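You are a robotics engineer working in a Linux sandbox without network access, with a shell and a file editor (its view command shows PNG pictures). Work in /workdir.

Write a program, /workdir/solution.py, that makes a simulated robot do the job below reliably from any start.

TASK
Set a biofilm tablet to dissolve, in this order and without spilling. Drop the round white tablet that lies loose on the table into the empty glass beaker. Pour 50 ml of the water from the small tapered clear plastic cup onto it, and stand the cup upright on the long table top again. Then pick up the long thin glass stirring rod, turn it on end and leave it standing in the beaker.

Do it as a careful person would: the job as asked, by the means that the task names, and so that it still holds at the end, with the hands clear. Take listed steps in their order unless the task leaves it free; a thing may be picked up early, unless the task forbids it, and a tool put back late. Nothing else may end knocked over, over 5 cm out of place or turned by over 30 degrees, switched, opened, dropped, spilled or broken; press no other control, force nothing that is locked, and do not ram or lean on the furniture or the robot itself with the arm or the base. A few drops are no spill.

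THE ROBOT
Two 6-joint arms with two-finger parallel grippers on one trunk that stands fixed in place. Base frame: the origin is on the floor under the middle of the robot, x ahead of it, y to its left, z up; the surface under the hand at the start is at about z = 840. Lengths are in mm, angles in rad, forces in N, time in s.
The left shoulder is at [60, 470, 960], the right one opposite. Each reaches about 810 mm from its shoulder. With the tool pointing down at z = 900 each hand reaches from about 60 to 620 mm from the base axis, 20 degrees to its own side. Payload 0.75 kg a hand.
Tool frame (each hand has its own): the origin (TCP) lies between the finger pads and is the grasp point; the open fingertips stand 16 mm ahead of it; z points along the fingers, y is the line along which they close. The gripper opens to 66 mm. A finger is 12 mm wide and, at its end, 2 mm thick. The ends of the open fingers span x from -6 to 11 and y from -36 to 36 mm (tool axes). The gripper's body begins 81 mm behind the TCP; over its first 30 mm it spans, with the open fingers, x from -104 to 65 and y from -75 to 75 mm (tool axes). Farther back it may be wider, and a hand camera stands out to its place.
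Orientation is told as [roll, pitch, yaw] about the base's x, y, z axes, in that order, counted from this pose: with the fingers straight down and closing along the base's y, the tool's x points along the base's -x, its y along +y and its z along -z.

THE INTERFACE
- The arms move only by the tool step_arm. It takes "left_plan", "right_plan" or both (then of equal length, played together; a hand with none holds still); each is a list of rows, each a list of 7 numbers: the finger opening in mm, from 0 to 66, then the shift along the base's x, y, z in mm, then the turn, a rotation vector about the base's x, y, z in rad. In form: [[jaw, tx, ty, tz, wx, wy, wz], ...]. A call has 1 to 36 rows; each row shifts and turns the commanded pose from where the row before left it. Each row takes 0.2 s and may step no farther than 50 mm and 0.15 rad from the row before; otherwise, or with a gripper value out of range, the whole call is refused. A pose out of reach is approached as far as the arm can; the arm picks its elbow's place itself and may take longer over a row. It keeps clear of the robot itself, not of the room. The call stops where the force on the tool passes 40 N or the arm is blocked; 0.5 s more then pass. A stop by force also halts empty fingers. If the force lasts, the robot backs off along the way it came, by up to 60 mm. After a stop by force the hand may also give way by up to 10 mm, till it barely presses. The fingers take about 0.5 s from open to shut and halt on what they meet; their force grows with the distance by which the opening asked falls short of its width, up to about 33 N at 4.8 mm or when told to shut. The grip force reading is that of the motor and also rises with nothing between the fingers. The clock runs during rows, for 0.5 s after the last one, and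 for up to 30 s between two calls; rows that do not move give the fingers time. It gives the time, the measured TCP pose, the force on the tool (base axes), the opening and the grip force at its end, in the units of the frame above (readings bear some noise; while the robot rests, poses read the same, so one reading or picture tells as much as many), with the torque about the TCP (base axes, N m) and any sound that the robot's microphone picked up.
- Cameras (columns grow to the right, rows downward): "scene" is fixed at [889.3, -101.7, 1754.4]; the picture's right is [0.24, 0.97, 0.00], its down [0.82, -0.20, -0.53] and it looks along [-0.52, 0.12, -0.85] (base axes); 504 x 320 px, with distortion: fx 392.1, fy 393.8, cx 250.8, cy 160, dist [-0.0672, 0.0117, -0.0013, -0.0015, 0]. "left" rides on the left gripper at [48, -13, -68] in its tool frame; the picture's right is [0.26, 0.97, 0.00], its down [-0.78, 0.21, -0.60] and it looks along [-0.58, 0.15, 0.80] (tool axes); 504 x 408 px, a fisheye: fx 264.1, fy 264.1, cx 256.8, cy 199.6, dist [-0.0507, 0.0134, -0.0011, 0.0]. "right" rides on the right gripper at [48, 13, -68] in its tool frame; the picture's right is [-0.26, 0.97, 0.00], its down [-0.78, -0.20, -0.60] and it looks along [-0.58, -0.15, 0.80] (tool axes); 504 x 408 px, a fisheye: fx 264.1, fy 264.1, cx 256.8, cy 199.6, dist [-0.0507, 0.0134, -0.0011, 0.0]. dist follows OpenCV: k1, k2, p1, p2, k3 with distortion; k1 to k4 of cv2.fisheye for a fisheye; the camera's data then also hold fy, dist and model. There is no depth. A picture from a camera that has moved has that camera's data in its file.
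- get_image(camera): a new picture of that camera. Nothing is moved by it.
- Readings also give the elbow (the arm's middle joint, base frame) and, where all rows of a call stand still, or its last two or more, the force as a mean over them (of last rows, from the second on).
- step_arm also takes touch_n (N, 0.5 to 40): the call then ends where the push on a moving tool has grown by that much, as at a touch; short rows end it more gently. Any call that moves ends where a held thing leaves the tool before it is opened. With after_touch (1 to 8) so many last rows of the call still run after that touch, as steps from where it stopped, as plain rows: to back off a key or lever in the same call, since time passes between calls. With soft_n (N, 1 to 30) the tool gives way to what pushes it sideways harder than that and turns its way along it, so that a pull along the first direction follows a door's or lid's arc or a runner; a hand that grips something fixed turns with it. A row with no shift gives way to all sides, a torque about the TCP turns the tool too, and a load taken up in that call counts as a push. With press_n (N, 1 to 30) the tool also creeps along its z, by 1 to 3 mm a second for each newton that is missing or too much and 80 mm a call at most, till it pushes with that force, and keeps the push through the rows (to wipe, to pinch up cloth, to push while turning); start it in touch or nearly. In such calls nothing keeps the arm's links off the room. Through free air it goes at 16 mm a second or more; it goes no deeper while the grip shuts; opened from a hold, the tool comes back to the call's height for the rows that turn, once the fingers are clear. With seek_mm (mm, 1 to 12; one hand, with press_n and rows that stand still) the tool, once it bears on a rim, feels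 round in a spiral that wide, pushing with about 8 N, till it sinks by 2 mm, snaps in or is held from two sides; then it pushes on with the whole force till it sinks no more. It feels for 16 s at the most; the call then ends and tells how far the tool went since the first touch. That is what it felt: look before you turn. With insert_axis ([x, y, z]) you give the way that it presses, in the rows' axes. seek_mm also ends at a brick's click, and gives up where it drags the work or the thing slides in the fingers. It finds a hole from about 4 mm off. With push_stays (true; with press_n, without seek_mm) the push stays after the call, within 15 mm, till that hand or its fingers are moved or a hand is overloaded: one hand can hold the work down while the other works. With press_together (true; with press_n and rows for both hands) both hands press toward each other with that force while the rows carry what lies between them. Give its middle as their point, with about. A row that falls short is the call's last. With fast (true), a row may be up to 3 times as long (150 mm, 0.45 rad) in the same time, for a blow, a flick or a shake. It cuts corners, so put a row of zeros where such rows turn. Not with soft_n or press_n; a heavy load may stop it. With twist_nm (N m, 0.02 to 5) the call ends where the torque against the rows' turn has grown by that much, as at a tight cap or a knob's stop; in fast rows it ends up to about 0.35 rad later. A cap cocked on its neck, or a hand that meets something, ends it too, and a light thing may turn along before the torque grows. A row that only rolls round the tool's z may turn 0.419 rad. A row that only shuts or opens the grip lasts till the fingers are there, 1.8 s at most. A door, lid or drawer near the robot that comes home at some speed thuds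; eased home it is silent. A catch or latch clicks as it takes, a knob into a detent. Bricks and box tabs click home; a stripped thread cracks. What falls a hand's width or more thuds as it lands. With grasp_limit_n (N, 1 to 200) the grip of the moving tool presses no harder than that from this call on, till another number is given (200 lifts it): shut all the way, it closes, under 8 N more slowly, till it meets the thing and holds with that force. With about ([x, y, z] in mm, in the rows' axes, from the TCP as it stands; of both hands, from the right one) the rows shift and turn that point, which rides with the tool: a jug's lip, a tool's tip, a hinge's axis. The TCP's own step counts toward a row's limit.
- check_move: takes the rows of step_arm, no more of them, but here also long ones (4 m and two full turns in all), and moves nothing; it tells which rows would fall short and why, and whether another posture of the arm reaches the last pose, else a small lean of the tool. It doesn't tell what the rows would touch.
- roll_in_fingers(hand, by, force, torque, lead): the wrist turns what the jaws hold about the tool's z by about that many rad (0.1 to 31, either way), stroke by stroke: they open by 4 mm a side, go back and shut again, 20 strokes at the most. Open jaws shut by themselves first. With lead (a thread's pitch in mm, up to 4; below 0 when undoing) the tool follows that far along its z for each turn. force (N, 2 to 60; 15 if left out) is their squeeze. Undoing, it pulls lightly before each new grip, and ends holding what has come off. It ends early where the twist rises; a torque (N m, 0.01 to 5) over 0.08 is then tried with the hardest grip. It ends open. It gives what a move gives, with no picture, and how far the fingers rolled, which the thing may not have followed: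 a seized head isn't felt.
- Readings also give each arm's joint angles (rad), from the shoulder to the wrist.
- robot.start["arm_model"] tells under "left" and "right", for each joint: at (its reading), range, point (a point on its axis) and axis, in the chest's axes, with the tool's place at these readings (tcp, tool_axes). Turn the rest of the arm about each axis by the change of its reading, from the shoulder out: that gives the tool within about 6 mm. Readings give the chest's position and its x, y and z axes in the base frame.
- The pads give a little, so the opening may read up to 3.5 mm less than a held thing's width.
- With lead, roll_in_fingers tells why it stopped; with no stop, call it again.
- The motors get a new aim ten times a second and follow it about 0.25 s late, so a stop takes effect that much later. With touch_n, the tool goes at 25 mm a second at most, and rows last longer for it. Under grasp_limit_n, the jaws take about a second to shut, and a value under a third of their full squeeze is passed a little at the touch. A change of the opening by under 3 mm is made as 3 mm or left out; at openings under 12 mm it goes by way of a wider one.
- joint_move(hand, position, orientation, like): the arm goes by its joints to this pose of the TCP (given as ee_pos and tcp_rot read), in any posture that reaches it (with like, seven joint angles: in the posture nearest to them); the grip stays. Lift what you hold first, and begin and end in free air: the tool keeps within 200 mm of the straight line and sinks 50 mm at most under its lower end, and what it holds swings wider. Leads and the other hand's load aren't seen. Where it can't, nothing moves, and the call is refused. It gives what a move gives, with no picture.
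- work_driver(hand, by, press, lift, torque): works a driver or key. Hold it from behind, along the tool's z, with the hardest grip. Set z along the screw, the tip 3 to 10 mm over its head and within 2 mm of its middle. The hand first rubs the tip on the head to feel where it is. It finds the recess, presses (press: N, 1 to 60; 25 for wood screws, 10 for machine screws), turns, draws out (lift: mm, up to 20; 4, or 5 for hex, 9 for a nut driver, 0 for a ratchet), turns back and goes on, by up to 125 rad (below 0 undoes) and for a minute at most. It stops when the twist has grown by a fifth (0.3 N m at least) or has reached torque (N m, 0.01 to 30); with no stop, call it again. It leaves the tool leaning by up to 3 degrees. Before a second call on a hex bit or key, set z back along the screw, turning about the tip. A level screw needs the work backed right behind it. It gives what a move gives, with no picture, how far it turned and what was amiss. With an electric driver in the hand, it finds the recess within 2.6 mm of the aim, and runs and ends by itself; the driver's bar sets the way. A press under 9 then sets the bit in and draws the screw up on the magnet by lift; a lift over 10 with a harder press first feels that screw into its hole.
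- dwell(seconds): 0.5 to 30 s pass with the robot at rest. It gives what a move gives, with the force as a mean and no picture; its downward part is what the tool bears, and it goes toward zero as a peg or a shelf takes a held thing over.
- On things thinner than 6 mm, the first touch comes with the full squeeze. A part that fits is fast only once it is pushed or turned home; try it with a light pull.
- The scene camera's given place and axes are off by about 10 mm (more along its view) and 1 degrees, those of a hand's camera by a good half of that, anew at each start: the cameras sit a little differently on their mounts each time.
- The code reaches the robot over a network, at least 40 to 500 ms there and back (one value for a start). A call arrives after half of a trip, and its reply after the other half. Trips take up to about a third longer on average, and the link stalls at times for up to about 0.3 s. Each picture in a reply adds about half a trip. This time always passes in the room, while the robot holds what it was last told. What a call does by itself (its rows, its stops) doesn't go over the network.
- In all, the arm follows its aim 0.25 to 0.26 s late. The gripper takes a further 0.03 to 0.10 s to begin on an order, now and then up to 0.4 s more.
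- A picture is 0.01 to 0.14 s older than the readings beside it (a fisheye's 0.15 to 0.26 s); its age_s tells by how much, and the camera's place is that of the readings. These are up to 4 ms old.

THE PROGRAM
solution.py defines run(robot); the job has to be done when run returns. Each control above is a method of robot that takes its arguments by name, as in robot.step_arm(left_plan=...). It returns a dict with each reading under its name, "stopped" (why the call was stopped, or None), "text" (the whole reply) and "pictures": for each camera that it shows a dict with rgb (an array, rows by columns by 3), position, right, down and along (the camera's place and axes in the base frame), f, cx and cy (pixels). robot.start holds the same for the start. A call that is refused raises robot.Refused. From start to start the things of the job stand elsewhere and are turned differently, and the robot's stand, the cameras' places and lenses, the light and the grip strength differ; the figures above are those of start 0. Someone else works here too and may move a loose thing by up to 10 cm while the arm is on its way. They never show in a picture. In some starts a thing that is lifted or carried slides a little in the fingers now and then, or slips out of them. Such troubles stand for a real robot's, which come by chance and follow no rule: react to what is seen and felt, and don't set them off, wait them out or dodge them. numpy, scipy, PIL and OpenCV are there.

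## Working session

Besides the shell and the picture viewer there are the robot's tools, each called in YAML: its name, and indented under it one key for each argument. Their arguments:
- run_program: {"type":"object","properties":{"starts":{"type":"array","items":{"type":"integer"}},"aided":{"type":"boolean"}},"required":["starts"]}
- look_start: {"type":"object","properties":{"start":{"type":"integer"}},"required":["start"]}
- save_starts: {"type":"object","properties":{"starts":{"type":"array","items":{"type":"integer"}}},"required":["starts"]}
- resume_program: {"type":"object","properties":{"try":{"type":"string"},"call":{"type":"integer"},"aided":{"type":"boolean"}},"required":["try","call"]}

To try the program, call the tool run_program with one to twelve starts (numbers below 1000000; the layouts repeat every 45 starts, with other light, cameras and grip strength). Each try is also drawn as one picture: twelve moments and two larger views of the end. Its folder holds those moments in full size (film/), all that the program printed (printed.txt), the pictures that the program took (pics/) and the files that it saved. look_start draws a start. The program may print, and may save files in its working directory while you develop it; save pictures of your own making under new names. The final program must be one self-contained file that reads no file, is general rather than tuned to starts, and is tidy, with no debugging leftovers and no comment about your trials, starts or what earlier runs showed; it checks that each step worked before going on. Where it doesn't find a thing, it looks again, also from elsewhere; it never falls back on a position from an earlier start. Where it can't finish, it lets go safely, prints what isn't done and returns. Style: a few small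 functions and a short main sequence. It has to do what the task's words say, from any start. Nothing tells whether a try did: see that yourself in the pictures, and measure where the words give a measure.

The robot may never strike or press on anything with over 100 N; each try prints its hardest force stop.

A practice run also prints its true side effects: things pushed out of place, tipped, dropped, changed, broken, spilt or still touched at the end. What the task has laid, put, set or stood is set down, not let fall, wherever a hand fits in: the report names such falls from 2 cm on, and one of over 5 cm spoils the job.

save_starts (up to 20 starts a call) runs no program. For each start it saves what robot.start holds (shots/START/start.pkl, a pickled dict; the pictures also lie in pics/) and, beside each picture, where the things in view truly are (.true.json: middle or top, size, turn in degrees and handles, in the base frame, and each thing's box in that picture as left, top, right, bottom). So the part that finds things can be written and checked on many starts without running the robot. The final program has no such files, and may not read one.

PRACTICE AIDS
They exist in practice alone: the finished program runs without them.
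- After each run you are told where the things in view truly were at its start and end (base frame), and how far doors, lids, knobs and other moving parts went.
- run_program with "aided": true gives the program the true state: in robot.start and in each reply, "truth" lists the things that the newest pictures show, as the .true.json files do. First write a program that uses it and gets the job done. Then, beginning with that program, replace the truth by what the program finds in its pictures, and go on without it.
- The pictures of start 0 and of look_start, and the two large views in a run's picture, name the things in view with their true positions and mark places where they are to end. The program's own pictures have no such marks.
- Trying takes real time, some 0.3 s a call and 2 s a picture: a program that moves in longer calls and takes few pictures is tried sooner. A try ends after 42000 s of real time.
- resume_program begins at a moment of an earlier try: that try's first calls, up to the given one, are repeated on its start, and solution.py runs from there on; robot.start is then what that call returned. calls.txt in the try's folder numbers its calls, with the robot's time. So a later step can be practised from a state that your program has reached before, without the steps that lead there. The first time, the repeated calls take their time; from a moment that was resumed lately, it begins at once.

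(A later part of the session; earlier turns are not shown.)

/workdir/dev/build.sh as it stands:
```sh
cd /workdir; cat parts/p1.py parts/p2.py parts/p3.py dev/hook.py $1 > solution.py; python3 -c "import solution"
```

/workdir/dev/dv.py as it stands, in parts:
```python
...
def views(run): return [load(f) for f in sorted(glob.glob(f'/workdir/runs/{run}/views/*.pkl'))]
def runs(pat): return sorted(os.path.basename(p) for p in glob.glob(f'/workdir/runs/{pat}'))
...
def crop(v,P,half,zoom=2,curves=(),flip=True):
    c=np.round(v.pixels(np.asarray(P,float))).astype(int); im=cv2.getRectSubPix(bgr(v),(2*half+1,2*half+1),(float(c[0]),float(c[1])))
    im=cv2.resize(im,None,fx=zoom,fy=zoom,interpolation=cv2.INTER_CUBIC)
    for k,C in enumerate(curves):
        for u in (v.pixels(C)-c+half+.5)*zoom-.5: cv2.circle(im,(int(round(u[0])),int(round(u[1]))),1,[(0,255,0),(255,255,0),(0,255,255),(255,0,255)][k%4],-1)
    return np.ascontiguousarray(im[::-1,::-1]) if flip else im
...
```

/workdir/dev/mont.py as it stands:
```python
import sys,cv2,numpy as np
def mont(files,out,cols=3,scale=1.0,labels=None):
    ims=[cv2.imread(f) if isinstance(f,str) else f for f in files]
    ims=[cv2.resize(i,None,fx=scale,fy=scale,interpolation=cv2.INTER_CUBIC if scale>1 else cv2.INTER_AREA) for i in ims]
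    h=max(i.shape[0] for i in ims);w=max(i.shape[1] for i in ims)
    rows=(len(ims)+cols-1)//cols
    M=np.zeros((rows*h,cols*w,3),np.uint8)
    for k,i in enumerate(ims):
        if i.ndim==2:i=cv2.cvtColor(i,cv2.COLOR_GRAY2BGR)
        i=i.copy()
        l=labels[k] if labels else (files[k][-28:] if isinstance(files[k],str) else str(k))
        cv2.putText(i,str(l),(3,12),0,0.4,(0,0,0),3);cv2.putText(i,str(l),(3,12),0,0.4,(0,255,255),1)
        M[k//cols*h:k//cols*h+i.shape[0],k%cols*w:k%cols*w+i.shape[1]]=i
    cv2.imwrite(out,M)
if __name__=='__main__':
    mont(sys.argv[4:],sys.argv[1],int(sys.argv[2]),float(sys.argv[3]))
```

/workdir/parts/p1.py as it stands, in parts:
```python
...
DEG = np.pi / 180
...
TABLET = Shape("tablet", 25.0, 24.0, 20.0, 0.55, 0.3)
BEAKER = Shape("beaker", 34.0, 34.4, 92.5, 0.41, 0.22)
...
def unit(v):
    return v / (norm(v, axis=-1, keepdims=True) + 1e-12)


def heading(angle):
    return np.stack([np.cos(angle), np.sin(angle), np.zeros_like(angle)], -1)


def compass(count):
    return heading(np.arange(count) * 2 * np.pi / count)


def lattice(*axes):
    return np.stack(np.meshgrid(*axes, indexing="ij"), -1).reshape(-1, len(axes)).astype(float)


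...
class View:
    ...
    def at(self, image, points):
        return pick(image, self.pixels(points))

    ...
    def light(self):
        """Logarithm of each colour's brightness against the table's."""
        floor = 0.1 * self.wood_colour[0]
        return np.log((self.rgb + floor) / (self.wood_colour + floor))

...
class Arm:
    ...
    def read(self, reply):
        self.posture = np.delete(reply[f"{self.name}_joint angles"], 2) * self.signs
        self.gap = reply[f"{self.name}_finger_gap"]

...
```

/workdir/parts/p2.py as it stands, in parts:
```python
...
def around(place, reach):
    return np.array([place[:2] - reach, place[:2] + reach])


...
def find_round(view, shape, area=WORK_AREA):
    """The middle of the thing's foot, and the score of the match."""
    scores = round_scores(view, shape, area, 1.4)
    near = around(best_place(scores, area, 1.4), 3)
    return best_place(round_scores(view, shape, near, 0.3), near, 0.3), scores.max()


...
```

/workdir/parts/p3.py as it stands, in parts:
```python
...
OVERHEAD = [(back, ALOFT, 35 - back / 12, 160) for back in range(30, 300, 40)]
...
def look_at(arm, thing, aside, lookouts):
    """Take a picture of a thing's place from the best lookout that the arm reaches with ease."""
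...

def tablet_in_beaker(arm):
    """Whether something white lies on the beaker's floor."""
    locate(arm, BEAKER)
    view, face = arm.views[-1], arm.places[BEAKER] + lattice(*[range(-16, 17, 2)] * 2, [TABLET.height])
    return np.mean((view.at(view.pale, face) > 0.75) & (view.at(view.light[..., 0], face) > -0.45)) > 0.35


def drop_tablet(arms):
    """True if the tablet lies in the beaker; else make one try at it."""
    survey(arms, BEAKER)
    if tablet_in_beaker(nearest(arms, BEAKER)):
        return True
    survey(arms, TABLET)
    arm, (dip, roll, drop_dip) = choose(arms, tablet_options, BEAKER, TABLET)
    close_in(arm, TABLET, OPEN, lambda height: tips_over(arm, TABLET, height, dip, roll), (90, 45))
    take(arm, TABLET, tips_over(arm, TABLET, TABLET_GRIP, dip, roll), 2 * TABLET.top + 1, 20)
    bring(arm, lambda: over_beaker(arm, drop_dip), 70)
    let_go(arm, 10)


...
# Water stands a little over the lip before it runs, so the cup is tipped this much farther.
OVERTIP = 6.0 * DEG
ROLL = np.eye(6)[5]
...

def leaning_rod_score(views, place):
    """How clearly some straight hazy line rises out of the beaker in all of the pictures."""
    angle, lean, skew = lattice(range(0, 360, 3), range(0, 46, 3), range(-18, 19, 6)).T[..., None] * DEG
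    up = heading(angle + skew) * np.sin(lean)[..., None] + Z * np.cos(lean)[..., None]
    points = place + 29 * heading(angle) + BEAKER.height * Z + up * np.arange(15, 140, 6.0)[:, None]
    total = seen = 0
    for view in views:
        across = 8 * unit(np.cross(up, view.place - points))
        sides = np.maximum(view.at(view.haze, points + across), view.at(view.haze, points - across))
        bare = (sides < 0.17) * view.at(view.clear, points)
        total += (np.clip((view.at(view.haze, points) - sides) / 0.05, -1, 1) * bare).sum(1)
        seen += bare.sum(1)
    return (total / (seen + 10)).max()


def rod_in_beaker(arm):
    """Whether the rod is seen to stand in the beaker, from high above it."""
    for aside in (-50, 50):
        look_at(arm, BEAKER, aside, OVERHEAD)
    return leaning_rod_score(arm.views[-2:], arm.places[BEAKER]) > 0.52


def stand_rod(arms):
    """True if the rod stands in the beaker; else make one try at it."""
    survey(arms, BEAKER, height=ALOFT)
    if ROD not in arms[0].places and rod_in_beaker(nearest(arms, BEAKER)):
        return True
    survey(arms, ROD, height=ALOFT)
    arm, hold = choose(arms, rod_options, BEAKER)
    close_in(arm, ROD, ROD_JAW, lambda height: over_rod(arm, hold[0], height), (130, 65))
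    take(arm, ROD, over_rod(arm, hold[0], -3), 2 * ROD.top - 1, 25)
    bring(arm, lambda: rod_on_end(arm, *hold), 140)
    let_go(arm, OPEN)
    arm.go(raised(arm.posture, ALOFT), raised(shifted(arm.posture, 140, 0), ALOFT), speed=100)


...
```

View /workdir/v/a.png

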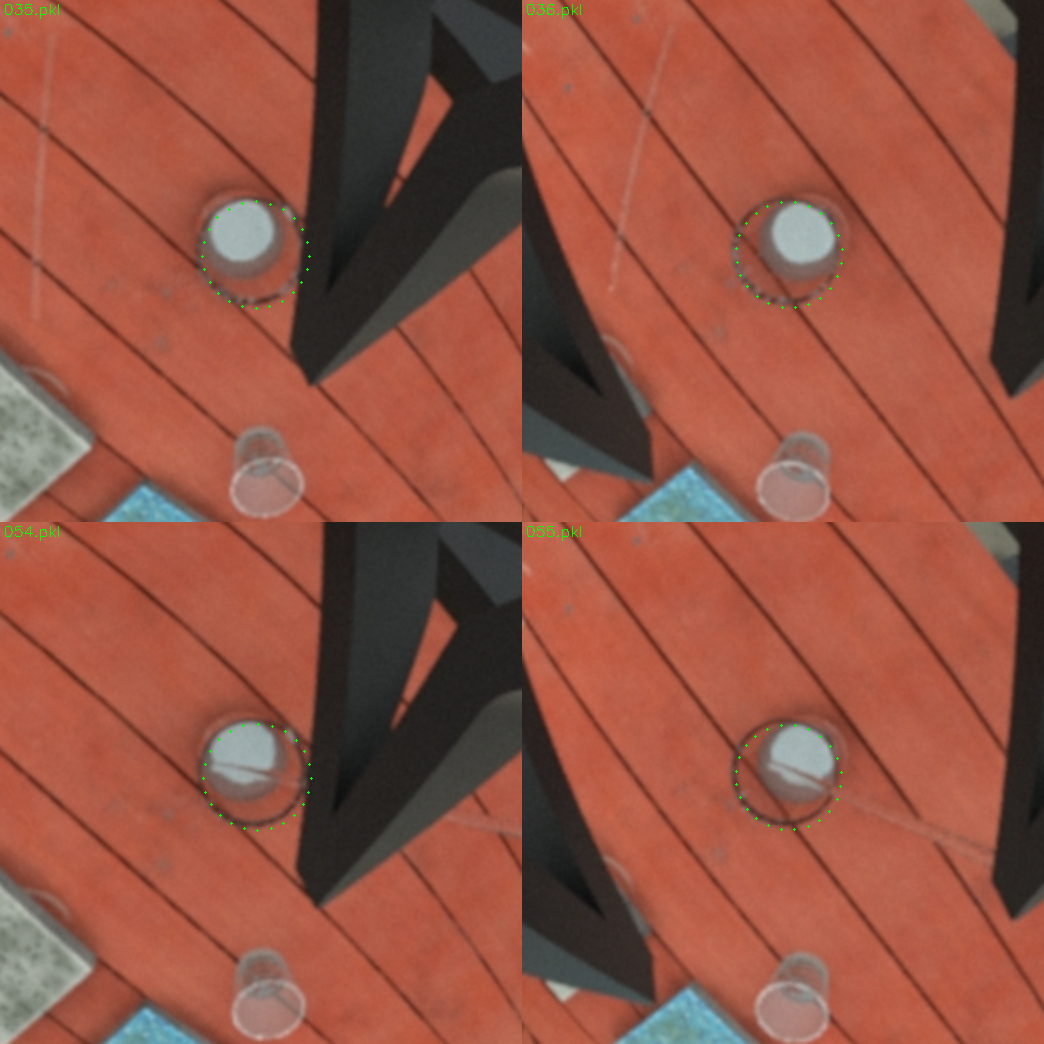

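```bash
cd /workdir && cat > dev/lr.py <<'EOF'
import sys; sys.path.insert(0,'/workdir/dev')
from dv import *
np.set_printoptions(precision=2)
def sc(views, place, mode):
    angle, lean, skew = lattice(range(0, 360, 3), range(0 if mode<3 else 9, 46, 3), range(-18, 19, 6)).T[..., None] * DEG
    up = heading(angle + skew) * np.sin(lean)[..., None] + Z * np.cos(lean)[..., None]
    points = place + 29 * heading(angle) + BEAKER.height * Z + up * np.arange(15, 140, 6.0)[:, None]
    total = seen = 0
    for view in views:
        c=np.cross(up, unit(view.place - points))
        across = 8 * unit(c)
        sides = np.maximum(view.at(view.haze, points + across), view.at(view.haze, points - across))
        bare = (sides < 0.17) * view.at(view.clear, points)
        if mode==1: bare=bare*norm(c,axis=-1)*1.5
        if mode>=2: bare=bare*np.minimum(norm(c,axis=-1)/0.55,1)**2
        total += (np.clip((view.at(view.haze, points) - sides) / 0.05, -1, 1) * bare).sum(1)
        seen += bare.sum(1)
    s=total / (seen + 10); k=s.argmax()
    far=abs((angle[:,0]-angle[k,0]+np.pi)%(2*np.pi)-np.pi)>70*DEG
    return s[k],s[far].max(),angle[k,0]/DEG,lean[k,0]/DEG
for run in runs('0[345]*'):
    if not os.path.isdir(f'/workdir/runs/{run}/views') or 'leaning' not in open(f'/workdir/runs/{run}/log.txt').read(): continue
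    V=[v for v in views(run) if 'rod_in_beaker' in v.tag][:6]
    for a,b in zip(V[::2],V[1::2]):
        P=b.d['places']['beaker']
        print(run,a.f[-7:-4],*['%.2f/%.2f (%3.0f %2.0f)'%sc([a,b],P,m) for m in range(4)],' single %.2f %.2f'%(sc([a],P,2)[0],sc([b],P,2)[0]),' elsewhere',[round(max(sc([a,b],P+80*w,m)[0] for w in compass(3)),2) for m in (0,2)],flush=True)
EOF
python3 dev/lr.py
```

```text
030_start2 041 0.76/0.19 (207 33) 0.76/0.13 (210 39) 0.76/0.13 (210 39) 0.76/0.13 (210 39)  single 0.57 0.68  elsewhere [np.float32(0.47), np.float64(0.35)]
030_start27 039 0.76/0.13 (192 36) 0.77/0.14 (195 42) 0.76/0.12 (192 36) 0.76/0.12 (192 36)  single 0.55 0.68  elsewhere [np.float32(0.38), np.float64(0.31)]
030_start9 035 0.64/0.15 (123 36) 0.65/0.17 (123 36) 0.65/0.15 (123 36) 0.65/0.15 (123 36)  single 0.64 0.54  elsewhere [np.float32(0.21), np.float64(0.18)]
033_start13 035 0.66/0.48 (312 33) 0.74/0.37 (312 39) 0.66/0.37 (312 33) 0.66/0.22 (312 33)  single 0.57 0.46  elsewhere [np.float32(0.52), np.float64(0.5)]
033_start25 074 0.79/0.37 ( 75 21) 0.83/0.18 ( 84 45) 0.79/0.11 ( 84 45) 0.79/0.11 ( 84 45)  single 0.68 0.68  elsewhere [np.float32(0.36), np.float64(0.36)]
033_start42 051 0.70/0.17 (219 15) 0.69/0.11 (225 39) 0.68/0.09 (228 36) 0.68/0.09 (228 36)  single 0.68 0.15  elsewhere [np.float32(0.63), np.float64(0.38)]
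033_start43 067 0.68/0.06 (195 30) 0.65/0.08 (201 39) 0.66/0.09 (201 36) 0.66/0.09 (201 36)  single 0.66 0.24  elsewhere [np.float32(0.53), np.float64(0.31)]
034_start56 039 0.78/0.25 (234 42) 0.77/0.16 (234 42) 0.78/0.14 (234 42) 0.78/0.14 (234 42)  single 0.62 0.67  elsewhere [np.float32(0.42), np.float64(0.21)]
034_start60 035 0.62/0.18 (195 42) 0.63/0.21 (195 42) 0.62/0.20 (195 42) 0.62/0.20 (195 42)  single 0.45 0.66  elsewhere [np.float32(0.37), np.float64(0.29)]
034_start64 039 0.68/0.21 (123 42) 0.72/0.20 (123 42) 0.68/0.22 (123 42) 0.68/0.22 (123 42)  single 0.42 0.66  elsewhere [np.float32(0.49), np.float64(0.26)]
034_start77 033 0.26/0.13 (180 18) 0.13/0.09 (180 18) 0.10/0.07 ( 84 30) 0.10/0.06 ( 84 30)  single 0.14 0.18  elsewhere [np.float32(0.42), np.float64(0.23)]
034_start77 052 0.79/0.33 ( 66 21) 0.82/0.16 ( 66 45) 0.78/0.10 ( 69 30) 0.78/0.08 ( 69 30)  single 0.66 0.68  elsewhere [np.float32(0.47), np.float64(0.26)]
034_start80 035 0.79/0.32 (240 42) 0.79/0.22 (240 42) 0.79/0.19 (240 42) 0.79/0.19 (240 42)  single 0.63 0.68  elsewhere [np.float32(0.46), np.float64(0.25)]
046_start107 035 0.71/0.13 (189 27) 0.72/0.10 (189 42) 0.71/0.10 (189 42) 0.71/0.10 (189 42)  single 0.67 0.44  elsewhere [np.float32(0.4), np.float64(0.29)]
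046_start112 039 0.68/0.14 (207 42) 0.66/0.14 (207 45) 0.68/0.14 (207 45) 0.68/0.14 (207 45)  single 0.34 0.62  elsewhere [np.float32(0.36), np.float64(0.22)]
046_start118 039 0.79/0.20 (126 39) 0.79/0.22 (129 39) 0.79/0.20 (126 39) 0.79/0.20 (126 39)  single 0.66 0.66  elsewhere [np.float32(0.37), np.float64(0.28)]
046_start120 037 0.75/0.52 (219 24) 0.78/0.37 (225 45) 0.74/0.34 (222 33) 0.74/0.34 (222 33)  single 0.68 0.49  elsewhere [np.float32(0.72), np.float64(0.45)]
046_start139 050 0.80/0.44 (132 39) 0.78/0.31 (132 39) 0.79/0.30 (132 39) 0.79/0.30 (132 39)  single 0.68 0.66  elsewhere [np.float32(0.42), np.float64(0.37)]
046_start142 040 0.74/0.18 (198 42) 0.72/0.15 (198 42) 0.73/0.16 (198 42) 0.73/0.16 (198 42)  single 0.56 0.62  elsewhere [np.float32(0.59), np.float64(0.29)]
047_start100 035 0.80/0.23 (207 39) 0.81/0.16 (207 39) 0.80/0.16 (207 39) 0.80/0.16 (207 39)  single 0.68 0.68  elsewhere [np.float32(0.54), np.float64(0.44)]
047_start102 035 0.71/0.36 (132 18) 0.71/0.19 (132 42) 0.69/0.13 (132 33) 0.69/0.13 (132 33)  single 0.27 0.68  elsewhere [np.float32(0.61), np.float64(0.44)]
047_start108 052 0.33/0.13 (159 12) 0.17/0.16 (156 21) 0.14/0.13 (279 36) 0.14/0.13 (279 36)  single 0.17 0.24  elsewhere [np.float32(0.7), np.float64(0.41)]
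047_start108 066 0.39/0.14 (162 12) 0.14/0.13 (162 18) 0.11/0.10 (276 30) 0.11/0.10 (276 30)  single 0.13 0.24  elsewhere [np.float32(0.7), np.float64(0.39)]
047_start108 080 0.37/0.12 (159 12) 0.15/0.12 (156 21) 0.13/0.10 (141 15) 0.13/0.10 (141 15)  single 0.14 0.21  elsewhere [np.float32(0.7), np.float64(0.42)]
047_start111 040 0.76/0.34 (243 36) 0.78/0.18 (243 36) 0.76/0.13 (243 36) 0.76/0.13 (243 36)  single 0.68 0.52  elsewhere [np.float32(0.41), np.float64(0.34)]
047_start113 035 0.69/0.26 (189 33) 0.68/0.20 (189 39) 0.68/0.19 (189 39) 0.68/0.17 (189 39)  single 0.68 0.23  elsewhere [np.float32(0.46), np.float64(0.29)]
047_start116 035 0.51/0.20 (192 12) 0.22/0.14 (258 21) 0.22/0.09 (258 18) 0.22/0.07 (258 18)  single 0.26 0.23  elsewhere [np.float32(0.46), np.float64(0.3)]
047_start116 054 0.71/0.45 (123 33) 0.74/0.20 (129 39) 0.71/0.19 (129 39) 0.71/0.19 (129 39)  single 0.36 0.68  elsewhere [np.float32(0.56), np.float64(0.3)]
```

```bash
cd /workdir && python3 - <<'EOF'
s=open('parts/p3.py').read()
old=s[s.index('def leaning_rod_score('):s.index('def stand_rod(')]
new='''def leaning_rod_score(views, place):
    """How clearly some straight hazy line, seen from its side, rises out of the beaker."""
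    angle, lean, skew = lattice(range(0, 360, 3), range(0, 46, 3), range(-18, 19, 6)).T[..., None] * DEG
    up = heading(angle + skew) * np.sin(lean)[..., None] + Z * np.cos(lean)[..., None]
    points = place + 29 * heading(angle) + BEAKER.height * Z + up * np.arange(15, 140, 6.0)[:, None]
    total = seen = 0
    for view in views:
        across = np.cross(up, unit(view.place - points))
        sides = np.maximum(*(view.at(view.haze, points + off * unit(across)) for off in (-8, 8)))
        side_on = np.minimum(norm(across, axis=-1) / 0.55, 1) ** 2
        weight = side_on * (sides < 0.17) * view.at(view.clear, points)
        total += (np.clip((view.at(view.haze, points) - sides) / 0.05, -1, 1) * weight).sum(1)
        seen += weight.sum(1)
    return (total / (seen + 10)).max()


def rod_in_beaker(arm):
    """Whether some two looks from high above show the rod standing in the beaker."""
    for earlier, aside in enumerate((-50, 50, -130, 0, 130)):
        look_at(arm, BEAKER, aside, OVERHEAD)
        pairs = [(view, arm.views[-1]) for view in arm.views[-1 - earlier:-1]]
        if any(leaning_rod_score(pair, arm.places[BEAKER]) > 0.5 for pair in pairs):
            return True
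    return False


'''
s=s.replace(old,new); open('parts/p3.py','w').write(s)
EOF
rm -f v/*.png; python3 - <<'EOF'
import sys; sys.path.insert(0,'/workdir/dev')
from dv import *
out=[];ims=[]
for run in runs('0[345]*'):
    if not os.path.isdir(f'/workdir/runs/{run}/views'): continue
    V=views(run)
    for i,v in enumerate(V[:-1]):
        if 'tablet_in_beaker' in v.tag and 'tablet_in_beaker' not in V[i+1].tag:
            P=find_round(v,BEAKER,around(v.d['places']['beaker'],125))[0]
            face=P+lattice(*[range(-16, 17, 2)] * 2, [TABLET.height])
            s=np.mean((v.at(v.pale, face) > 0.75) & (v.at(v.light[..., 0], face) > -0.45))
            out.append(round(s,2))
            if 0.03<s<0.85:
                im=crop(v,P+40*Z,80,2); cv2.putText(im,'%s %d %.2f'%(run,i,s),(3,14),0,.5,(0,255,0)); ims.append(im)
print(sorted(out),len(ims))
cv2.imwrite('v/a.png',mont(ims,4) if False else np.hstack(ims[:4]))
EOF
```

```text
[np.float64(0.0), np.float64(0.0), np.float64(0.0), np.float64(0.0), np.float64(0.0), np.float64(0.0), np.float64(0.0), np.float64(0.0), np.float64(0.0), np.float64(0.0), np.float64(0.0), np.float64(0.0), np.float64(0.0), np.float64(0.0), np.float64(0.0), np.float64(0.0), np.float64(0.0), np.float64(0.0), np.float64(0.0), np.float64(0.0), np.float64(0.0), np.float64(0.0), np.float64(0.0), np.float64(0.0), np.float64(0.0), np.float64(0.0), np.float64(0.0), np.float64(0.01), np.float64(0.01), np.float64(0.01), np.float64(0.03), np.float64(0.06), np.float64(0.61), np.float64(0.91), np.float64(0.92), np.float64(0.92), np.float64(0.93), np.float64(0.93), np.float64(0.93), np.float64(0.94), np.float64(0.94), np.float64(0.94), np.float64(0.94), np.float64(0.95), np.float64(0.96), np.float64(0.96), np.float64(0.96), np.float64(0.97), np.float64(0.98),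 np.float64(0.99), np.float64(0.99), np.float64(1.0), np.float64(1.0), np.float64(1.0), np.float64(1.0), np.float64(1.0), np.float64(1.0), np.float64(1.0)] 3
```

View /workdir/v/a.png

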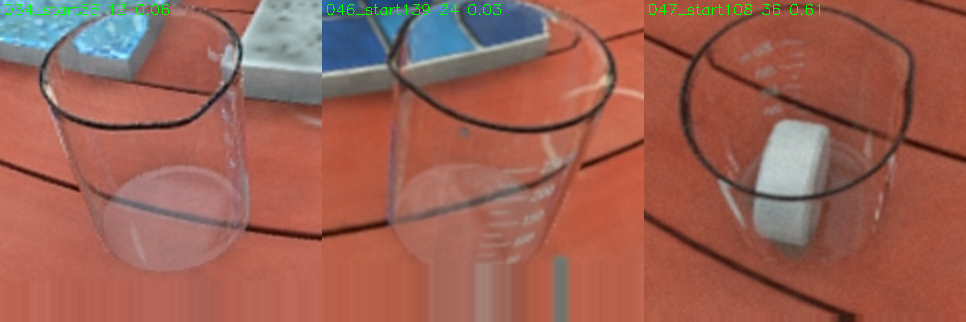

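```bash
cd /workdir && sed -i 's/^OVERTIP = 6.0 \* DEG/OVERTIP = 5.6 * DEG/; s/face) > -0.45)) > 0.35/face) > -0.45)) > 0.25/' parts/p3.py && grep -n "OVERTIP =\|> -0.45" parts/p3.py && sh dev/build.sh dev/none.py
```

```text
291:    return np.mean((view.at(view.pale, face) > 0.75) & (view.at(view.light[..., 0], face) > -0.45)) > 0.25
314:OVERTIP = 5.6 * DEG
```

run_program:
  starts: [119,121,123,124,126,127]

```text
start 119: the program ran to its end; ended at 341 s after 139 calls; force stops 0; side effects: none; picture: runs/048_start119/film.png
truly, at the start (base frame, mm): pool tablet middle [413.0, -125.0, 850.0], turned -171.0 degrees; lab beaker middle [492.0, -231.0, 887.0], turned 26.0 degrees; dosing cup middle [437.0, 69.0, 874.0], turned -72.0 degrees; patio table top [590.0, -300.0, 840.0], turned -90.0 degrees; stirring rod middle [491.0, -460.0, 843.0], turned -7.0 degrees; sample cell middle [550.0, -541.0, 872.0], turned -90.0 degrees; sample cell middle [562.0, -579.0, 872.0], turned -90.0 degrees; sample cell middle [574.0, -617.0, 872.0], turned -90.0 degrees; grout brush middle [314.0, -709.0, 848.0], turned -90.0 degrees
truly, at the end (base frame, mm): lab beaker middle [492.0, -231.0, 887.0], turned 26.0 degrees; dosing cup middle [437.0, 69.0, 874.0], turned -74.0 degrees; patio table top [590.0, -300.0, 840.0], turned -90.0 degrees; stirring rod middle [447.0, -242.0, 959.0], turned 9.0 degrees; sample cell middle [550.0, -541.0, 872.0], turned -90.0 degrees; sample cell middle [562.0, -579.0, 872.0], turned -90.0 degrees; grout brush middle [314.0, -709.0, 848.0], turned -90.0 degrees; sample cell middle [574.0, -617.0, 872.0], turned -90.0 degrees
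truly, parts that move: power key slides from 0 (shut) to 2 (open) mm: -0 at the start, -0 to -0 on the way, -0 at the end; meter hood turns from 0 (shut) to 105 (open) degrees: -0 at the start, -0 to -0 on the way, -0 at the end; biofilm spray trigger turns from 0 (shut) to 20 (open) degrees: -0 at the start, -0 to -0 on the way, -0 at the end; zero key slides from 0 (shut) to 2 (open) mm: -0 at the start, -0 to -0 on the way, -0 at the end; read key slides from 0 (shut) to 2 (open) mm: -0 at the start, -0 to -0 on the way, -0 at the end
Poured 53 ml.
Done.

start 121: the program ran to its end; ended at 437 s after 164 calls; force stops 0; side effects: none; picture: runs/048_start121/film.png
truly, at the start (base frame, mm): pool tablet middle [294.0, 177.0, 850.0], turned 168.0 degrees; lab beaker middle [588.0, -34.0, 887.0], turned -109.0 degrees; dosing cup middle [523.0, 224.0, 874.0], turned -92.0 degrees; patio table top [590.0, -400.0, 840.0], turned -90.0 degrees; stirring rod middle [423.0, -248.0, 843.0], turned 65.0 degrees
truly, at the end (base frame, mm): lab beaker middle [588.0, -34.0, 887.0], turned -109.0 degrees; dosing cup middle [382.0, 0.0, 874.0], turned -119.0 degrees; patio table top [590.0, -400.0, 840.0], turned -90.0 degrees; stirring rod middle [546.0, -53.0, 958.0], turned -162.0 degrees; sample cell middle [550.0, -372.0, 872.0], turned -90.0 degrees; sample cell middle [562.0, -410.0, 872.0], turned -90.0 degrees; sample cell middle [574.0, -448.0, 872.0], turned -90.0 degrees; grout brush middle [314.0, -809.0, 848.0], turned -90.0 degrees
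Poured 51 ml.
Done.

start 123: the program ran to its end; ended at 457 s after 155 calls; force stops 0; side effects: none; picture: runs/048_start123/film.png
truly, at the start (base frame, mm): pool tablet middle [435.0, 44.0, 850.0], turned -27.0 degrees; lab beaker middle [546.0, 26.0, 887.0], turned -139.0 degrees; dosing cup middle [493.0, 202.0, 874.0], turned 21.0 degrees; patio table top [640.0, -300.0, 840.0], turned -90.0 degrees; stirring rod middle [410.0, -258.0, 843.0], turned 9.0 degrees; sample cell middle [545.0, -380.0, 872.0], turned -90.0 degrees; sample cell middle [557.0, -418.0, 872.0], turned -90.0 degrees
truly, at the end (base frame, mm): lab beaker middle [541.0, 22.0, 887.0], turned -139.0 degrees; dosing cup middle [495.0, 200.0, 874.0], turned 21.0 degrees; patio table top [640.0, -300.0, 840.0], turned -90.0 degrees; stirring rod middle [510.0, 56.0, 959.0], turned 130.0 degrees; sample cell middle [545.0, -380.0, 872.0], turned -90.0 degrees; sample cell middle [557.0, -418.0, 872.0], turned -90.0 degrees; sample cell middle [569.0, -456.0, 872.0], turned -90.0 degrees; grout brush middle [364.0, -709.0, 848.0], turned -90.0 degrees
Trouble: things are not where they were around the tablet.
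Poured 49 ml.
Done.

start 124: the program ran to its end; ended at 384 s after 144 calls; force stops 0; side effects: none; picture: runs/048_start124/film.png
truly, at the start (base frame, mm): pool tablet middle [352.0, -21.0, 850.0], turned 164.0 degrees; lab beaker middle [562.0, -23.0, 887.0], turned -40.0 degrees; dosing cup middle [442.0, 101.0, 874.0], turned -9.0 degrees; patio table top [590.0, -350.0, 840.0], turned -90.0 degrees; stirring rod middle [379.0, -373.0, 843.0], turned 99.0 degrees; sample cell middle [466.0, -430.0, 872.0], turned -90.0 degrees; sample cell middle [478.0, -468.0, 872.0], turned -90.0 degrees; cleaning cloth middle [703.0, 433.0, 843.0], its own corners [[610.0, 530.0, 843.0], [604.0, 346.0, 843.0], [790.0, 339.0, 843.0], [795.0, 523.0, 843.0]], 100% lying open; sample cell middle [490.0, -506.0, 872.0], turned -90.0 degrees
truly, at the end (base frame, mm): lab beaker middle [567.0, -17.0, 887.0], turned -40.0 degrees; dosing cup middle [441.0, 102.0, 874.0], turned -10.0 degrees; patio table top [590.0, -350.0, 840.0], turned -90.0 degrees; stirring rod middle [532.0, -39.0, 956.0], turned -154.0 degrees; sample cell middle [466.0, -430.0, 872.0], turned -90.0 degrees; sample cell middle [478.0, -468.0, 872.0], turned -90.0 degrees; sample cell middle [490.0, -506.0, 872.0], turned -90.0 degrees; grout brush middle [314.0, -759.0, 848.0], turned -90.0 degrees
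Poured 52 ml.
Done.

start 126: the program ran to its end; ended at 361 s after 140 calls; force stops 0; side effects: none; picture: runs/048_start126/film.png
truly, at the start (base frame, mm): pool tablet middle [375.0, -162.0, 850.0], turned -89.0 degrees; lab beaker middle [459.0, -160.0, 887.0], turned 176.0 degrees; dosing cup middle [446.0, 71.0, 874.0], turned -89.0 degrees; patio table top [590.0, -300.0, 840.0], turned -90.0 degrees; stirring rod middle [461.0, -339.0, 843.0], turned -102.0 degrees; sample cell middle [550.0, -519.0, 872.0], turned -90.0 degrees; sample cell middle [562.0, -557.0, 872.0], turned -90.0 degrees
truly, at the end (base frame, mm): lab beaker middle [458.0, -160.0, 887.0], turned 176.0 degrees; dosing cup middle [444.0, 73.0, 874.0], turned -88.0 degrees; patio table top [590.0, -300.0, 840.0], turned -90.0 degrees; stirring rod middle [416.0, -174.0, 956.0], turned -159.0 degrees; sample cell middle [550.0, -519.0, 872.0], turned -90.0 degrees; sample cell middle [562.0, -557.0, 872.0], turned -90.0 degrees; grout brush middle [314.0, -709.0, 848.0], turned -90.0 degrees; sample cell middle [574.0, -595.0, 872.0], turned -90.0 degrees
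truly, parts that move: meter hood turns from 0 (shut) to 105 (open) degrees: -0 at the start, -0 to -0 on the way, -0 at the end
Poured 50 ml.
Done.

start 127: the program ran to its end; ended at 373 s after 140 calls; force stops 0; side effects: none; picture: runs/048_start127/film.png
truly, at the start (base frame, mm): pool tablet middle [280.0, 297.0, 850.0], turned -93.0 degrees; lab beaker middle [525.0, 132.0, 887.0], turned 83.0 degrees; dosing cup middle [471.0, 256.0, 874.0], turned -61.0 degrees; patio table top [590.0, -250.0, 840.0], turned -90.0 degrees; stirring rod middle [327.0, -114.0, 843.0], turned 36.0 degrees; grout brush middle [314.0, -659.0, 848.0], turned -90.0 degrees; sample cell middle [574.0, -348.0, 872.0], turned -90.0 degrees; sample cell middle [562.0, -310.0, 872.0], turned -90.0 degrees; sample cell middle [550.0, -272.0, 872.0], turned -90.0 degrees; power key middle [560.0, -682.0, 878.0], slid to -0.0 (shut 0.0, open 2.0)
truly, at the end (base frame, mm): lab beaker middle [525.0, 132.0, 887.0], turned 84.0 degrees; dosing cup middle [471.0, 257.0, 874.0], turned -62.0 degrees; patio table top [590.0, -250.0, 840.0], turned -90.0 degrees; stirring rod middle [485.0, 113.0, 958.0], turned 26.0 degrees; grout brush middle [314.0, -659.0, 848.0], turned -90.0 degrees; sample cell middle [574.0, -348.0, 872.0], turned -90.0 degrees; sample cell middle [562.0, -310.0, 872.0], turned -90.0 degrees; sample cell middle [550.0, -272.0, 872.0], turned -90.0 degrees; power key middle [560.0, -682.0, 878.0], slid to -0.0 (shut 0.0, open 2.0); zero key middle [560.0, -710.0, 878.0], slid to -0.0 (shut 0.0, open 2.0); read key middle [560.0, -738.0, 878.0], slid to -0.0 (shut 0.0, open 2.0); biofilm spray trigger middle [560.0, -823.0, 1065.0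], turned to -0.0 degrees (shut 0.0, open 20.0)
truly, parts that move: power key slides from 0 (shut) to 2 (open) mm: -0 at the start, -0 to -0 on the way, -0 at the end; zero key slides from 0 (shut) to 2 (open) mm: -0 at the start, -0 to -0 on the way, -0 at the end; biofilm spray trigger turns from 0 (shut) to 20 (open) degrees: -0 at the start, -0 to -0 on the way, -0 at the end; read key slides from 0 (shut) to 2 (open) mm: -0 at the start, -0 to -0 on the way, -0 at the end
Poured 49 ml.
Done.
```

```bash
cd /workdir && for s in 123 124; do echo == $s; grep -E "beaker|grip|!!|choose|lag" runs/048_start$s/log.txt | cut -c1-150; done; rm -f v/*.png; python3 - <<'EOF'
import sys; sys.path.insert(0,'/workdir/dev')
from dv import *
ims=[]
for run in ['046_start107','048_start123','048_start124','048_start121','048_start119','046_start142']:
    V=[v for v in views(run) if v.tag[:2]==['bring','drop_tablet']]
    v=V[-1]; P=v.d['places']['beaker']
    im=crop(v,P+92*Z,190,1,[P+92.5*Z+34.4*compass(36)]); cv2.putText(im,run,(3,14),0,.5,(0,255,0)); ims.append(im)
cv2.imwrite('v/a.png',np.vstack([np.hstack(ims[:3]),np.hstack(ims[3:])]))
EOF
```

```text
== 123
  90.1 find 5 beaker [543.1  23.2] 0.92  survey
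  90.1 find 11 beaker [541.7  27.1] 0.73  survey
 107.2 find 12 beaker [543.   21.9] 0.66 [-0.1 -1.3] locate
 107.2 tablet_in_beaker False
 110.2 find 13 beaker [542.9  22. ] 0.65 [-0.1  0.1] locate
 113.8 choose tablet_options left [50.0, 0.0, 50.0]
 140.0 find 17 beaker [542.6  22.6] 0.59 [-4.3  1.3] locate
 140.0 tablet_in_beaker False
 154.7 find 18 beaker [541.9  28.4] 0.59 [0.2 1.3] locate
 157.8 choose tablet_options right [45.0, 0.0, 40.0]
 177.4 grip right 47.9 [ -7.3 -10.2   1.5] tcp [472.2   4.7 860.5]
 183.9 find 22 beaker [541.8  28.9] 0.59 [-0.1  0.5] locate
 191.0 fit_rim 23 beaker [0.2 0.2 0.4] 0.50
 213.4 find 24 beaker [538.3  17.7] 0.72 [-4.3 -4.9] locate
 213.4 tablet_in_beaker True
 227.2 find 25 beaker [537.6  17.3] 0.71 [-0.7 -0.4] locate
 231.3 choose pour_options left 40.0
 239.9    lag 2 [-31.6  -3.5 128.6   0.    5.1   1. ] [-31.9  -3.5 128.6   5.9   5.6  -4.9]
 252.7 grip left 53.0 [-3.8  0.9  4.6] tcp [486.5 200.3 883.6]
 260.2 find 29 beaker [538.  18.] 0.66 [-1.8  1.6] locate
 272.5 fit_rim 30 beaker [-1.  -3.6 -1.4] 0.75
 310.8 find 31 beaker [538.2  18.4] 0.63 [0.2 0.4] locate
 314.9 choose pour_options left 40.0
 341.2 find 35 beaker [536.1  23.8] 0.58 [-5.7 -5.1] locate
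 341.2 choose rod_options right [[[-1.0, -0.2, -0.0], 185, 12.0, 0.0], 12.0, 172.0]
 369.1 grip right 5.8 [-16.   -8.7   1.5] tcp [ 471.5 -243.6  854.7]
 383.7 find 38 beaker [536.8  24.8] 0.64 [0.7 1. ] locate
 406.2 fit_rim 39 beaker [ 1.2 -3.2 -8.4] 0.65
 444.0 rod_in_beaker True
== 124
  78.3 find 5 beaker [557.6 -21.6] 0.53  survey
  78.3 find 11 beaker [556.5 -23.9] 0.64  survey
  95.0 find 12 beaker [555.8 -22.3] 0.56 [-0.7  1.6] locate
  95.0 tablet_in_beaker False
  97.5 find 13 beaker [555.7 -21.6] 0.57 [-0.1  0.7] locate
 101.2 choose tablet_options right [50.0, 0.0, 50.0]
 118.4 grip right 48.4 [-4.5 -7.1  3.6] tcp [346.1 -22.2 860. ]
 124.9 find 17 beaker [557.2 -22.2] 0.68 [-2.3 -0.7] locate
 136.6 fit_rim 18 beaker [-1.   0.4  0.2] 0.50
 138.8    !! right ['heard: thud'] [41.9 40.5 56.8 -0.3 42.  -4.1] [21.8 20.   0.7]
 156.4 find 19 beaker [561.  -16.4] 0.70 [3.8 5.8] locate
 156.4 tablet_in_beaker True
 169.6 find 20 beaker [560.9 -17.1] 0.62 [-0.1 -0.7] locate
 172.7 choose pour_options right 35.0
 190.3 grip right 53.5 [ 8.1 13.5 -1.7] tcp [432.6 100.3 885.7]
 193.8    lag 46 [56.4 32.5 62.7 -0.  26.3 -3.7] [56.4 36.  63.3  0.6 26.5 -4.1]
 196.4 find 24 beaker [562.8 -16.6] 0.55 [1.9 0.5] locate
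 211.9 fit_rim 25 beaker [-2.4 -1.2  1. ] 0.47
 255.4 find 26 beaker [561.  -17.8] 0.62 [-1.8 -1.2] locate
 258.6 choose pour_options right 35.0
 283.0 find 30 beaker [560.9 -17.6] 0.66 [-0.1  0.2] locate
 283.0 choose rod_options right [[[0.1, -1.0, -0.0], 185, 12.0, 0.0], 12.0, 172.0]
 306.6 grip right 5.9 [ 0.4 -0.9  7.1] tcp [ 367.6 -316.5  855.4]
 318.5 find 33 beaker [562.5 -16.6] 0.67 [1.6 1. ] locate
 337.1 fit_rim 34 beaker [-1.  -3.4 -0.6] 0.53
 372.0 rod_in_beaker True
```

View /workdir/v/a.png

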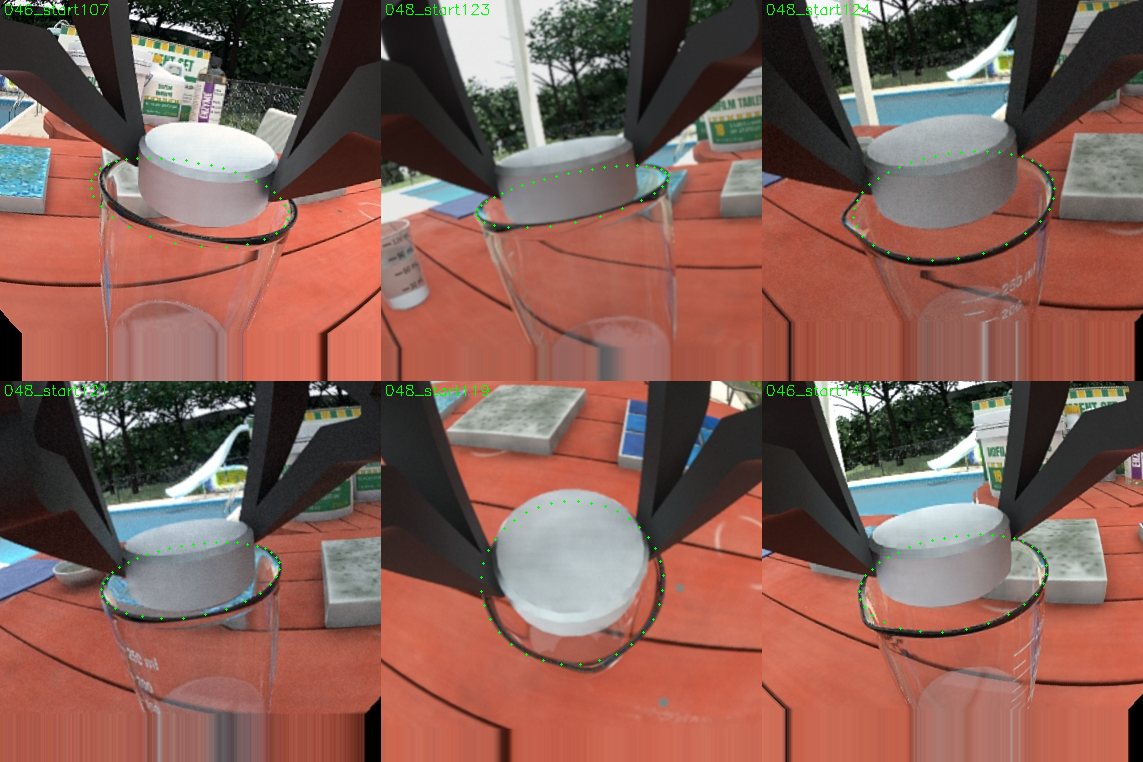

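run_program:
  starts: [128,129,130,131,153,135]

```text
start 128: the program ran to its end; ended at 380 s after 141 calls; force stops 0; side effects: none; picture: runs/049_start128/film.png
truly, at the start (base frame, mm): pool tablet middle [289.0, -46.0, 850.0], turned -1.0 degrees; lab beaker middle [503.0, -167.0, 887.0], turned -155.0 degrees; dosing cup middle [547.0, 62.0, 874.0], turned -118.0 degrees; patio table top [590.0, -300.0, 840.0], turned -90.0 degrees; stirring rod middle [530.0, -333.0, 843.0], turned 145.0 degrees
truly, at the end (base frame, mm): lab beaker middle [503.0, -167.0, 887.0], turned -155.0 degrees; dosing cup middle [548.0, 64.0, 874.0], turned -111.0 degrees; patio table top [590.0, -300.0, 840.0], turned -90.0 degrees; stirring rod middle [464.0, -189.0, 956.0], turned -152.0 degrees; sample cell middle [550.0, -453.0, 872.0], turned -90.0 degrees; sample cell middle [562.0, -491.0, 872.0], turned -90.0 degrees; sample cell middle [574.0, -529.0, 872.0], turned -90.0 degrees; grout brush middle [314.0, -709.0, 848.0], turned -90.0 degrees; power key middle [560.0, -732.0, 878.0], slid to -0.0 (shut 0.0, open 2.0)
truly, parts that move: power key slides from 0 (shut) to 2 (open) mm: -0 at the start, -0 to -0 on the way, -0 at the end
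Poured 51 ml.
Done.

start 129: the program ran to its end; ended at 386 s after 133 calls; force stops 0; side effects: none; picture: runs/049_start129/film.png
truly, at the start (base frame, mm): pool tablet middle [425.0, 303.0, 850.0], turned -14.0 degrees; lab beaker middle [417.0, 15.0, 887.0], turned -35.0 degrees; dosing cup middle [614.0, 110.0, 874.0], turned 179.0 degrees; patio table top [590.0, -100.0, 840.0], turned -90.0 degrees; stirring rod middle [555.0, -192.0, 843.0], turned -134.0 degrees; sample cell middle [550.0, -317.0, 872.0], turned -90.0 degrees
truly, at the end (base frame, mm): lab beaker middle [417.0, 15.0, 887.0], turned -35.0 degrees; dosing cup middle [614.0, 112.0, 874.0], turned -169.0 degrees; patio table top [590.0, -100.0, 840.0], turned -90.0 degrees; stirring rod middle [544.0, -204.0, 844.0], turned -133.0 degrees; grout brush middle [314.0, -509.0, 848.0], turned -90.0 degrees; biofilm spray trigger middle [560.0, -673.0, 1065.0], turned to -0.0 degrees (shut 0.0, open 20.0); power key middle [560.0, -532.0, 878.0], slid to -0.0 (shut 0.0, open 2.0); sample cell middle [562.0, -355.0, 872.0], turned -90.0 degrees; sample cell middle [574.0, -393.0, 872.0], turned -90.0 degrees; zero key middle [560.0, -560.0, 878.0], slid to -0.0 (shut 0.0, open 2.0); sample cell middle [550.0, -317.0, 872.0], turned -90.0 degrees; read key middle [560.0, -588.0, 878.0], slid to -0.0 (shut 0.0, open 2.0); turbidity meter middle [610.0, -560.0, 858.0], turned -90.0 degrees; biofilm spray middle [560.0, -710.0, 975.0], turned -90.0 degrees; meter hood middle [657.0, -560.0, 904.0], turned to -0.0 degrees (shut 0.0, open 105.0)
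truly, parts that move: biofilm spray trigger turns from 0 (shut) to 20 (open) degrees: -0 at the start, -0 to -0 on the way, -0 at the end; power key slides from 0 (shut) to 2 (open) mm: -0 at the start, -0 to -0 on the way, -0 at the end; zero key slides from 0 (shut) to 2 (open) mm: -0 at the start, -0 to -0 on the way, -0 at the end; read key slides from 0 (shut) to 2 (open) mm: -0 at the start, -0 to -0 on the way, -0 at the end; meter hood turns from 0 (shut) to 105 (open) degrees: -0 at the start, -0 to -0 on the way, -0 at the end
Poured 50 ml.
Trouble: the right arm stopped: stopped in row 9 (right hand): the held thing left the tool; the commanded pose is now the measured one.
Done.

start 130: the program ran to its end; ended at 539 s after 205 calls; force stops 0; side effects: none; picture: runs/049_start130/film.png
truly, at the start (base frame, mm): pool tablet middle [320.0, 103.0, 850.0], turned 65.0 degrees; lab beaker middle [566.0, -120.0, 887.0], turned 12.0 degrees; dosing cup middle [459.0, -26.0, 874.0], turned 113.0 degrees; patio table top [590.0, -250.0, 840.0], turned -90.0 degrees; stirring rod middle [534.0, -268.0, 843.0], turned -150.0 degrees; cleaning cloth middle [703.0, 533.0, 843.0], its own corners [[610.0, 630.0, 843.0], [604.0, 446.0, 843.0], [790.0, 439.0, 843.0], [795.0, 623.0, 843.0]], 100% lying open
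truly, at the end (base frame, mm): lab beaker middle [566.0, -121.0, 887.0], turned 11.0 degrees; dosing cup middle [459.0, -25.0, 874.0], turned 116.0 degrees; patio table top [590.0, -250.0, 840.0], turned -90.0 degrees; stirring rod middle [543.0, -162.0, 962.0], turned -124.0 degrees; grout brush middle [314.0, -659.0, 848.0], turned -90.0 degrees; sample cell middle [550.0, -514.0, 872.0], turned -90.0 degrees; sample cell middle [562.0, -552.0, 872.0], turned -90.0 degrees; sample cell middle [574.0, -590.0, 872.0], turned -90.0 degrees; biofilm spray trigger middle [560.0, -823.0, 1065.0], turned to -0.0 degrees (shut 0.0, open 20.0)
truly, parts that move: biofilm spray trigger turns from 0 (shut) to 20 (open) degrees: -0 at the start, -0 to -0 on the way, -0 at the end; meter hood turns from 0 (shut) to 105 (open) degrees: -0 at the start, -0 to -0 on the way, -0 at the end
Poured 51 ml.
Trouble: the fingers missed the rod.
Trouble: things are not where they were around the rod.
Done.

start 131: the program ran to its end; ended at 359 s after 141 calls; force stops 0; side effects: none; picture: runs/049_start131/film.png
truly, at the start (base frame, mm): pool tablet middle [294.0, 435.0, 850.0], turned 11.0 degrees; lab beaker middle [481.0, 111.0, 887.0], turned -121.0 degrees; dosing cup middle [549.0, 440.0, 874.0], turned -33.0 degrees; patio table top [590.0, -250.0, 840.0], turned -90.0 degrees; stirring rod middle [463.0, -40.0, 843.0], turned -141.0 degrees; grout brush middle [314.0, -659.0, 848.0], turned -90.0 degrees; power key middle [560.0, -682.0, 878.0], slid to -0.0 (shut 0.0, open 2.0); biofilm spray trigger middle [560.0, -823.0, 1065.0], turned to -0.0 degrees (shut 0.0, open 20.0)
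truly, at the end (base frame, mm): lab beaker middle [481.0, 111.0, 887.0], turned -121.0 degrees; dosing cup middle [549.0, 439.0, 874.0], turned -33.0 degrees; patio table top [590.0, -250.0, 840.0], turned -90.0 degrees; stirring rod middle [519.0, 87.0, 958.0], turned -30.0 degrees; grout brush middle [314.0, -659.0, 848.0], turned -90.0 degrees; sample cell middle [574.0, -243.0, 872.0], turned -90.0 degrees; power key middle [560.0, -682.0, 878.0], slid to -0.0 (shut 0.0, open 2.0); sample cell middle [562.0, -205.0, 872.0], turned -90.0 degrees; zero key middle [560.0, -710.0, 878.0], slid to -0.0 (shut 0.0, open 2.0); sample cell middle [550.0, -167.0, 872.0], turned -90.0 degrees; read key middle [560.0, -738.0, 878.0], slid to -0.0 (shut 0.0, open 2.0); biofilm spray trigger middle [560.0, -823.0, 1065.0], turned to -0.0 degrees (shut 0.0, open 20.0)
truly, parts that move: power key slides from 0 (shut) to 2 (open) mm: -0 at the start, -0 to -0 on the way, -0 at the end; biofilm spray trigger turns from 0 (shut) to 20 (open) degrees: -0 at the start, -0 to -0 on the way, -0 at the end; zero key slides from 0 (shut) to 2 (open) mm: -0 at the start, -0 to -0 on the way, -0 at the end; read key slides from 0 (shut) to 2 (open) mm: -0 at the start, -0 to -0 on the way, -0 at the end
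Poured 52 ml.
Done.

start 153: the program ran to its end; ended at 373 s after 137 calls; force stops 0; side effects: none; picture: runs/049_start153/film.png
truly, at the start (base frame, mm): pool tablet middle [299.0, 107.0, 850.0], turned 28.0 degrees; lab beaker middle [455.0, -112.0, 887.0], turned 135.0 degrees; dosing cup middle [382.0, 16.0, 874.0], turned -171.0 degrees; patio table top [590.0, -300.0, 840.0], turned -90.0 degrees; stirring rod middle [519.0, -314.0, 843.0], turned -177.0 degrees; cleaning cloth middle [703.0, 483.0, 843.0], its own corners [[610.0, 580.0, 843.0], [604.0, 396.0, 843.0], [790.0, 389.0, 843.0], [795.0, 573.0, 843.0]], 100% lying open
truly, at the end (base frame, mm): lab beaker middle [455.0, -112.0, 887.0], turned 135.0 degrees; dosing cup middle [383.0, 19.0, 874.0], turned -171.0 degrees; patio table top [590.0, -300.0, 840.0], turned -90.0 degrees; stirring rod middle [409.0, -126.0, 960.0], turned -163.0 degrees; sample cell middle [550.0, -493.0, 872.0], turned -90.0 degrees; sample cell middle [562.0, -531.0, 872.0], turned -90.0 degrees; grout brush middle [314.0, -709.0, 848.0], turned -90.0 degrees; sample cell middle [574.0, -569.0, 872.0], turned -90.0 degrees
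truly, parts that move: power key slides from 0 (shut) to 2 (open) mm: -0 at the start, -0 to -0 on the way, -0 at the end; zero key slides from 0 (shut) to 2 (open) mm: -0 at the start, -0 to -0 on the way, -0 at the end
Poured 52 ml.
Done.

start 135: the program ran to its end; ended at 412 s after 142 calls; force stops 0; side effects: none; picture: runs/049_start135/film.png
truly, at the start (base frame, mm): pool tablet middle [407.0, 48.0, 850.0], turned -115.0 degrees; lab beaker middle [568.0, 140.0, 887.0], turned 53.0 degrees; dosing cup middle [483.0, 304.0, 874.0], turned -11.0 degrees; patio table top [590.0, -350.0, 840.0], turned -90.0 degrees; stirring rod middle [374.0, -256.0, 843.0], turned 114.0 degrees; sample cell middle [550.0, -324.0, 872.0], turned -90.0 degrees
truly, at the end (base frame, mm): lab beaker middle [568.0, 140.0, 887.0], turned 53.0 degrees; dosing cup middle [482.0, 303.0, 874.0], turned -11.0 degrees; patio table top [590.0, -350.0, 840.0], turned -90.0 degrees; stirring rod middle [538.0, 106.0, 956.0], turned -139.0 degrees; sample cell middle [562.0, -362.0, 872.0], turned -90.0 degrees; sample cell middle [574.0, -400.0, 872.0], turned -90.0 degrees; sample cell middle [550.0, -324.0, 872.0], turned -90.0 degrees; grout brush middle [314.0, -759.0, 848.0], turned -90.0 degrees
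Poured 48 ml.
Done.
```

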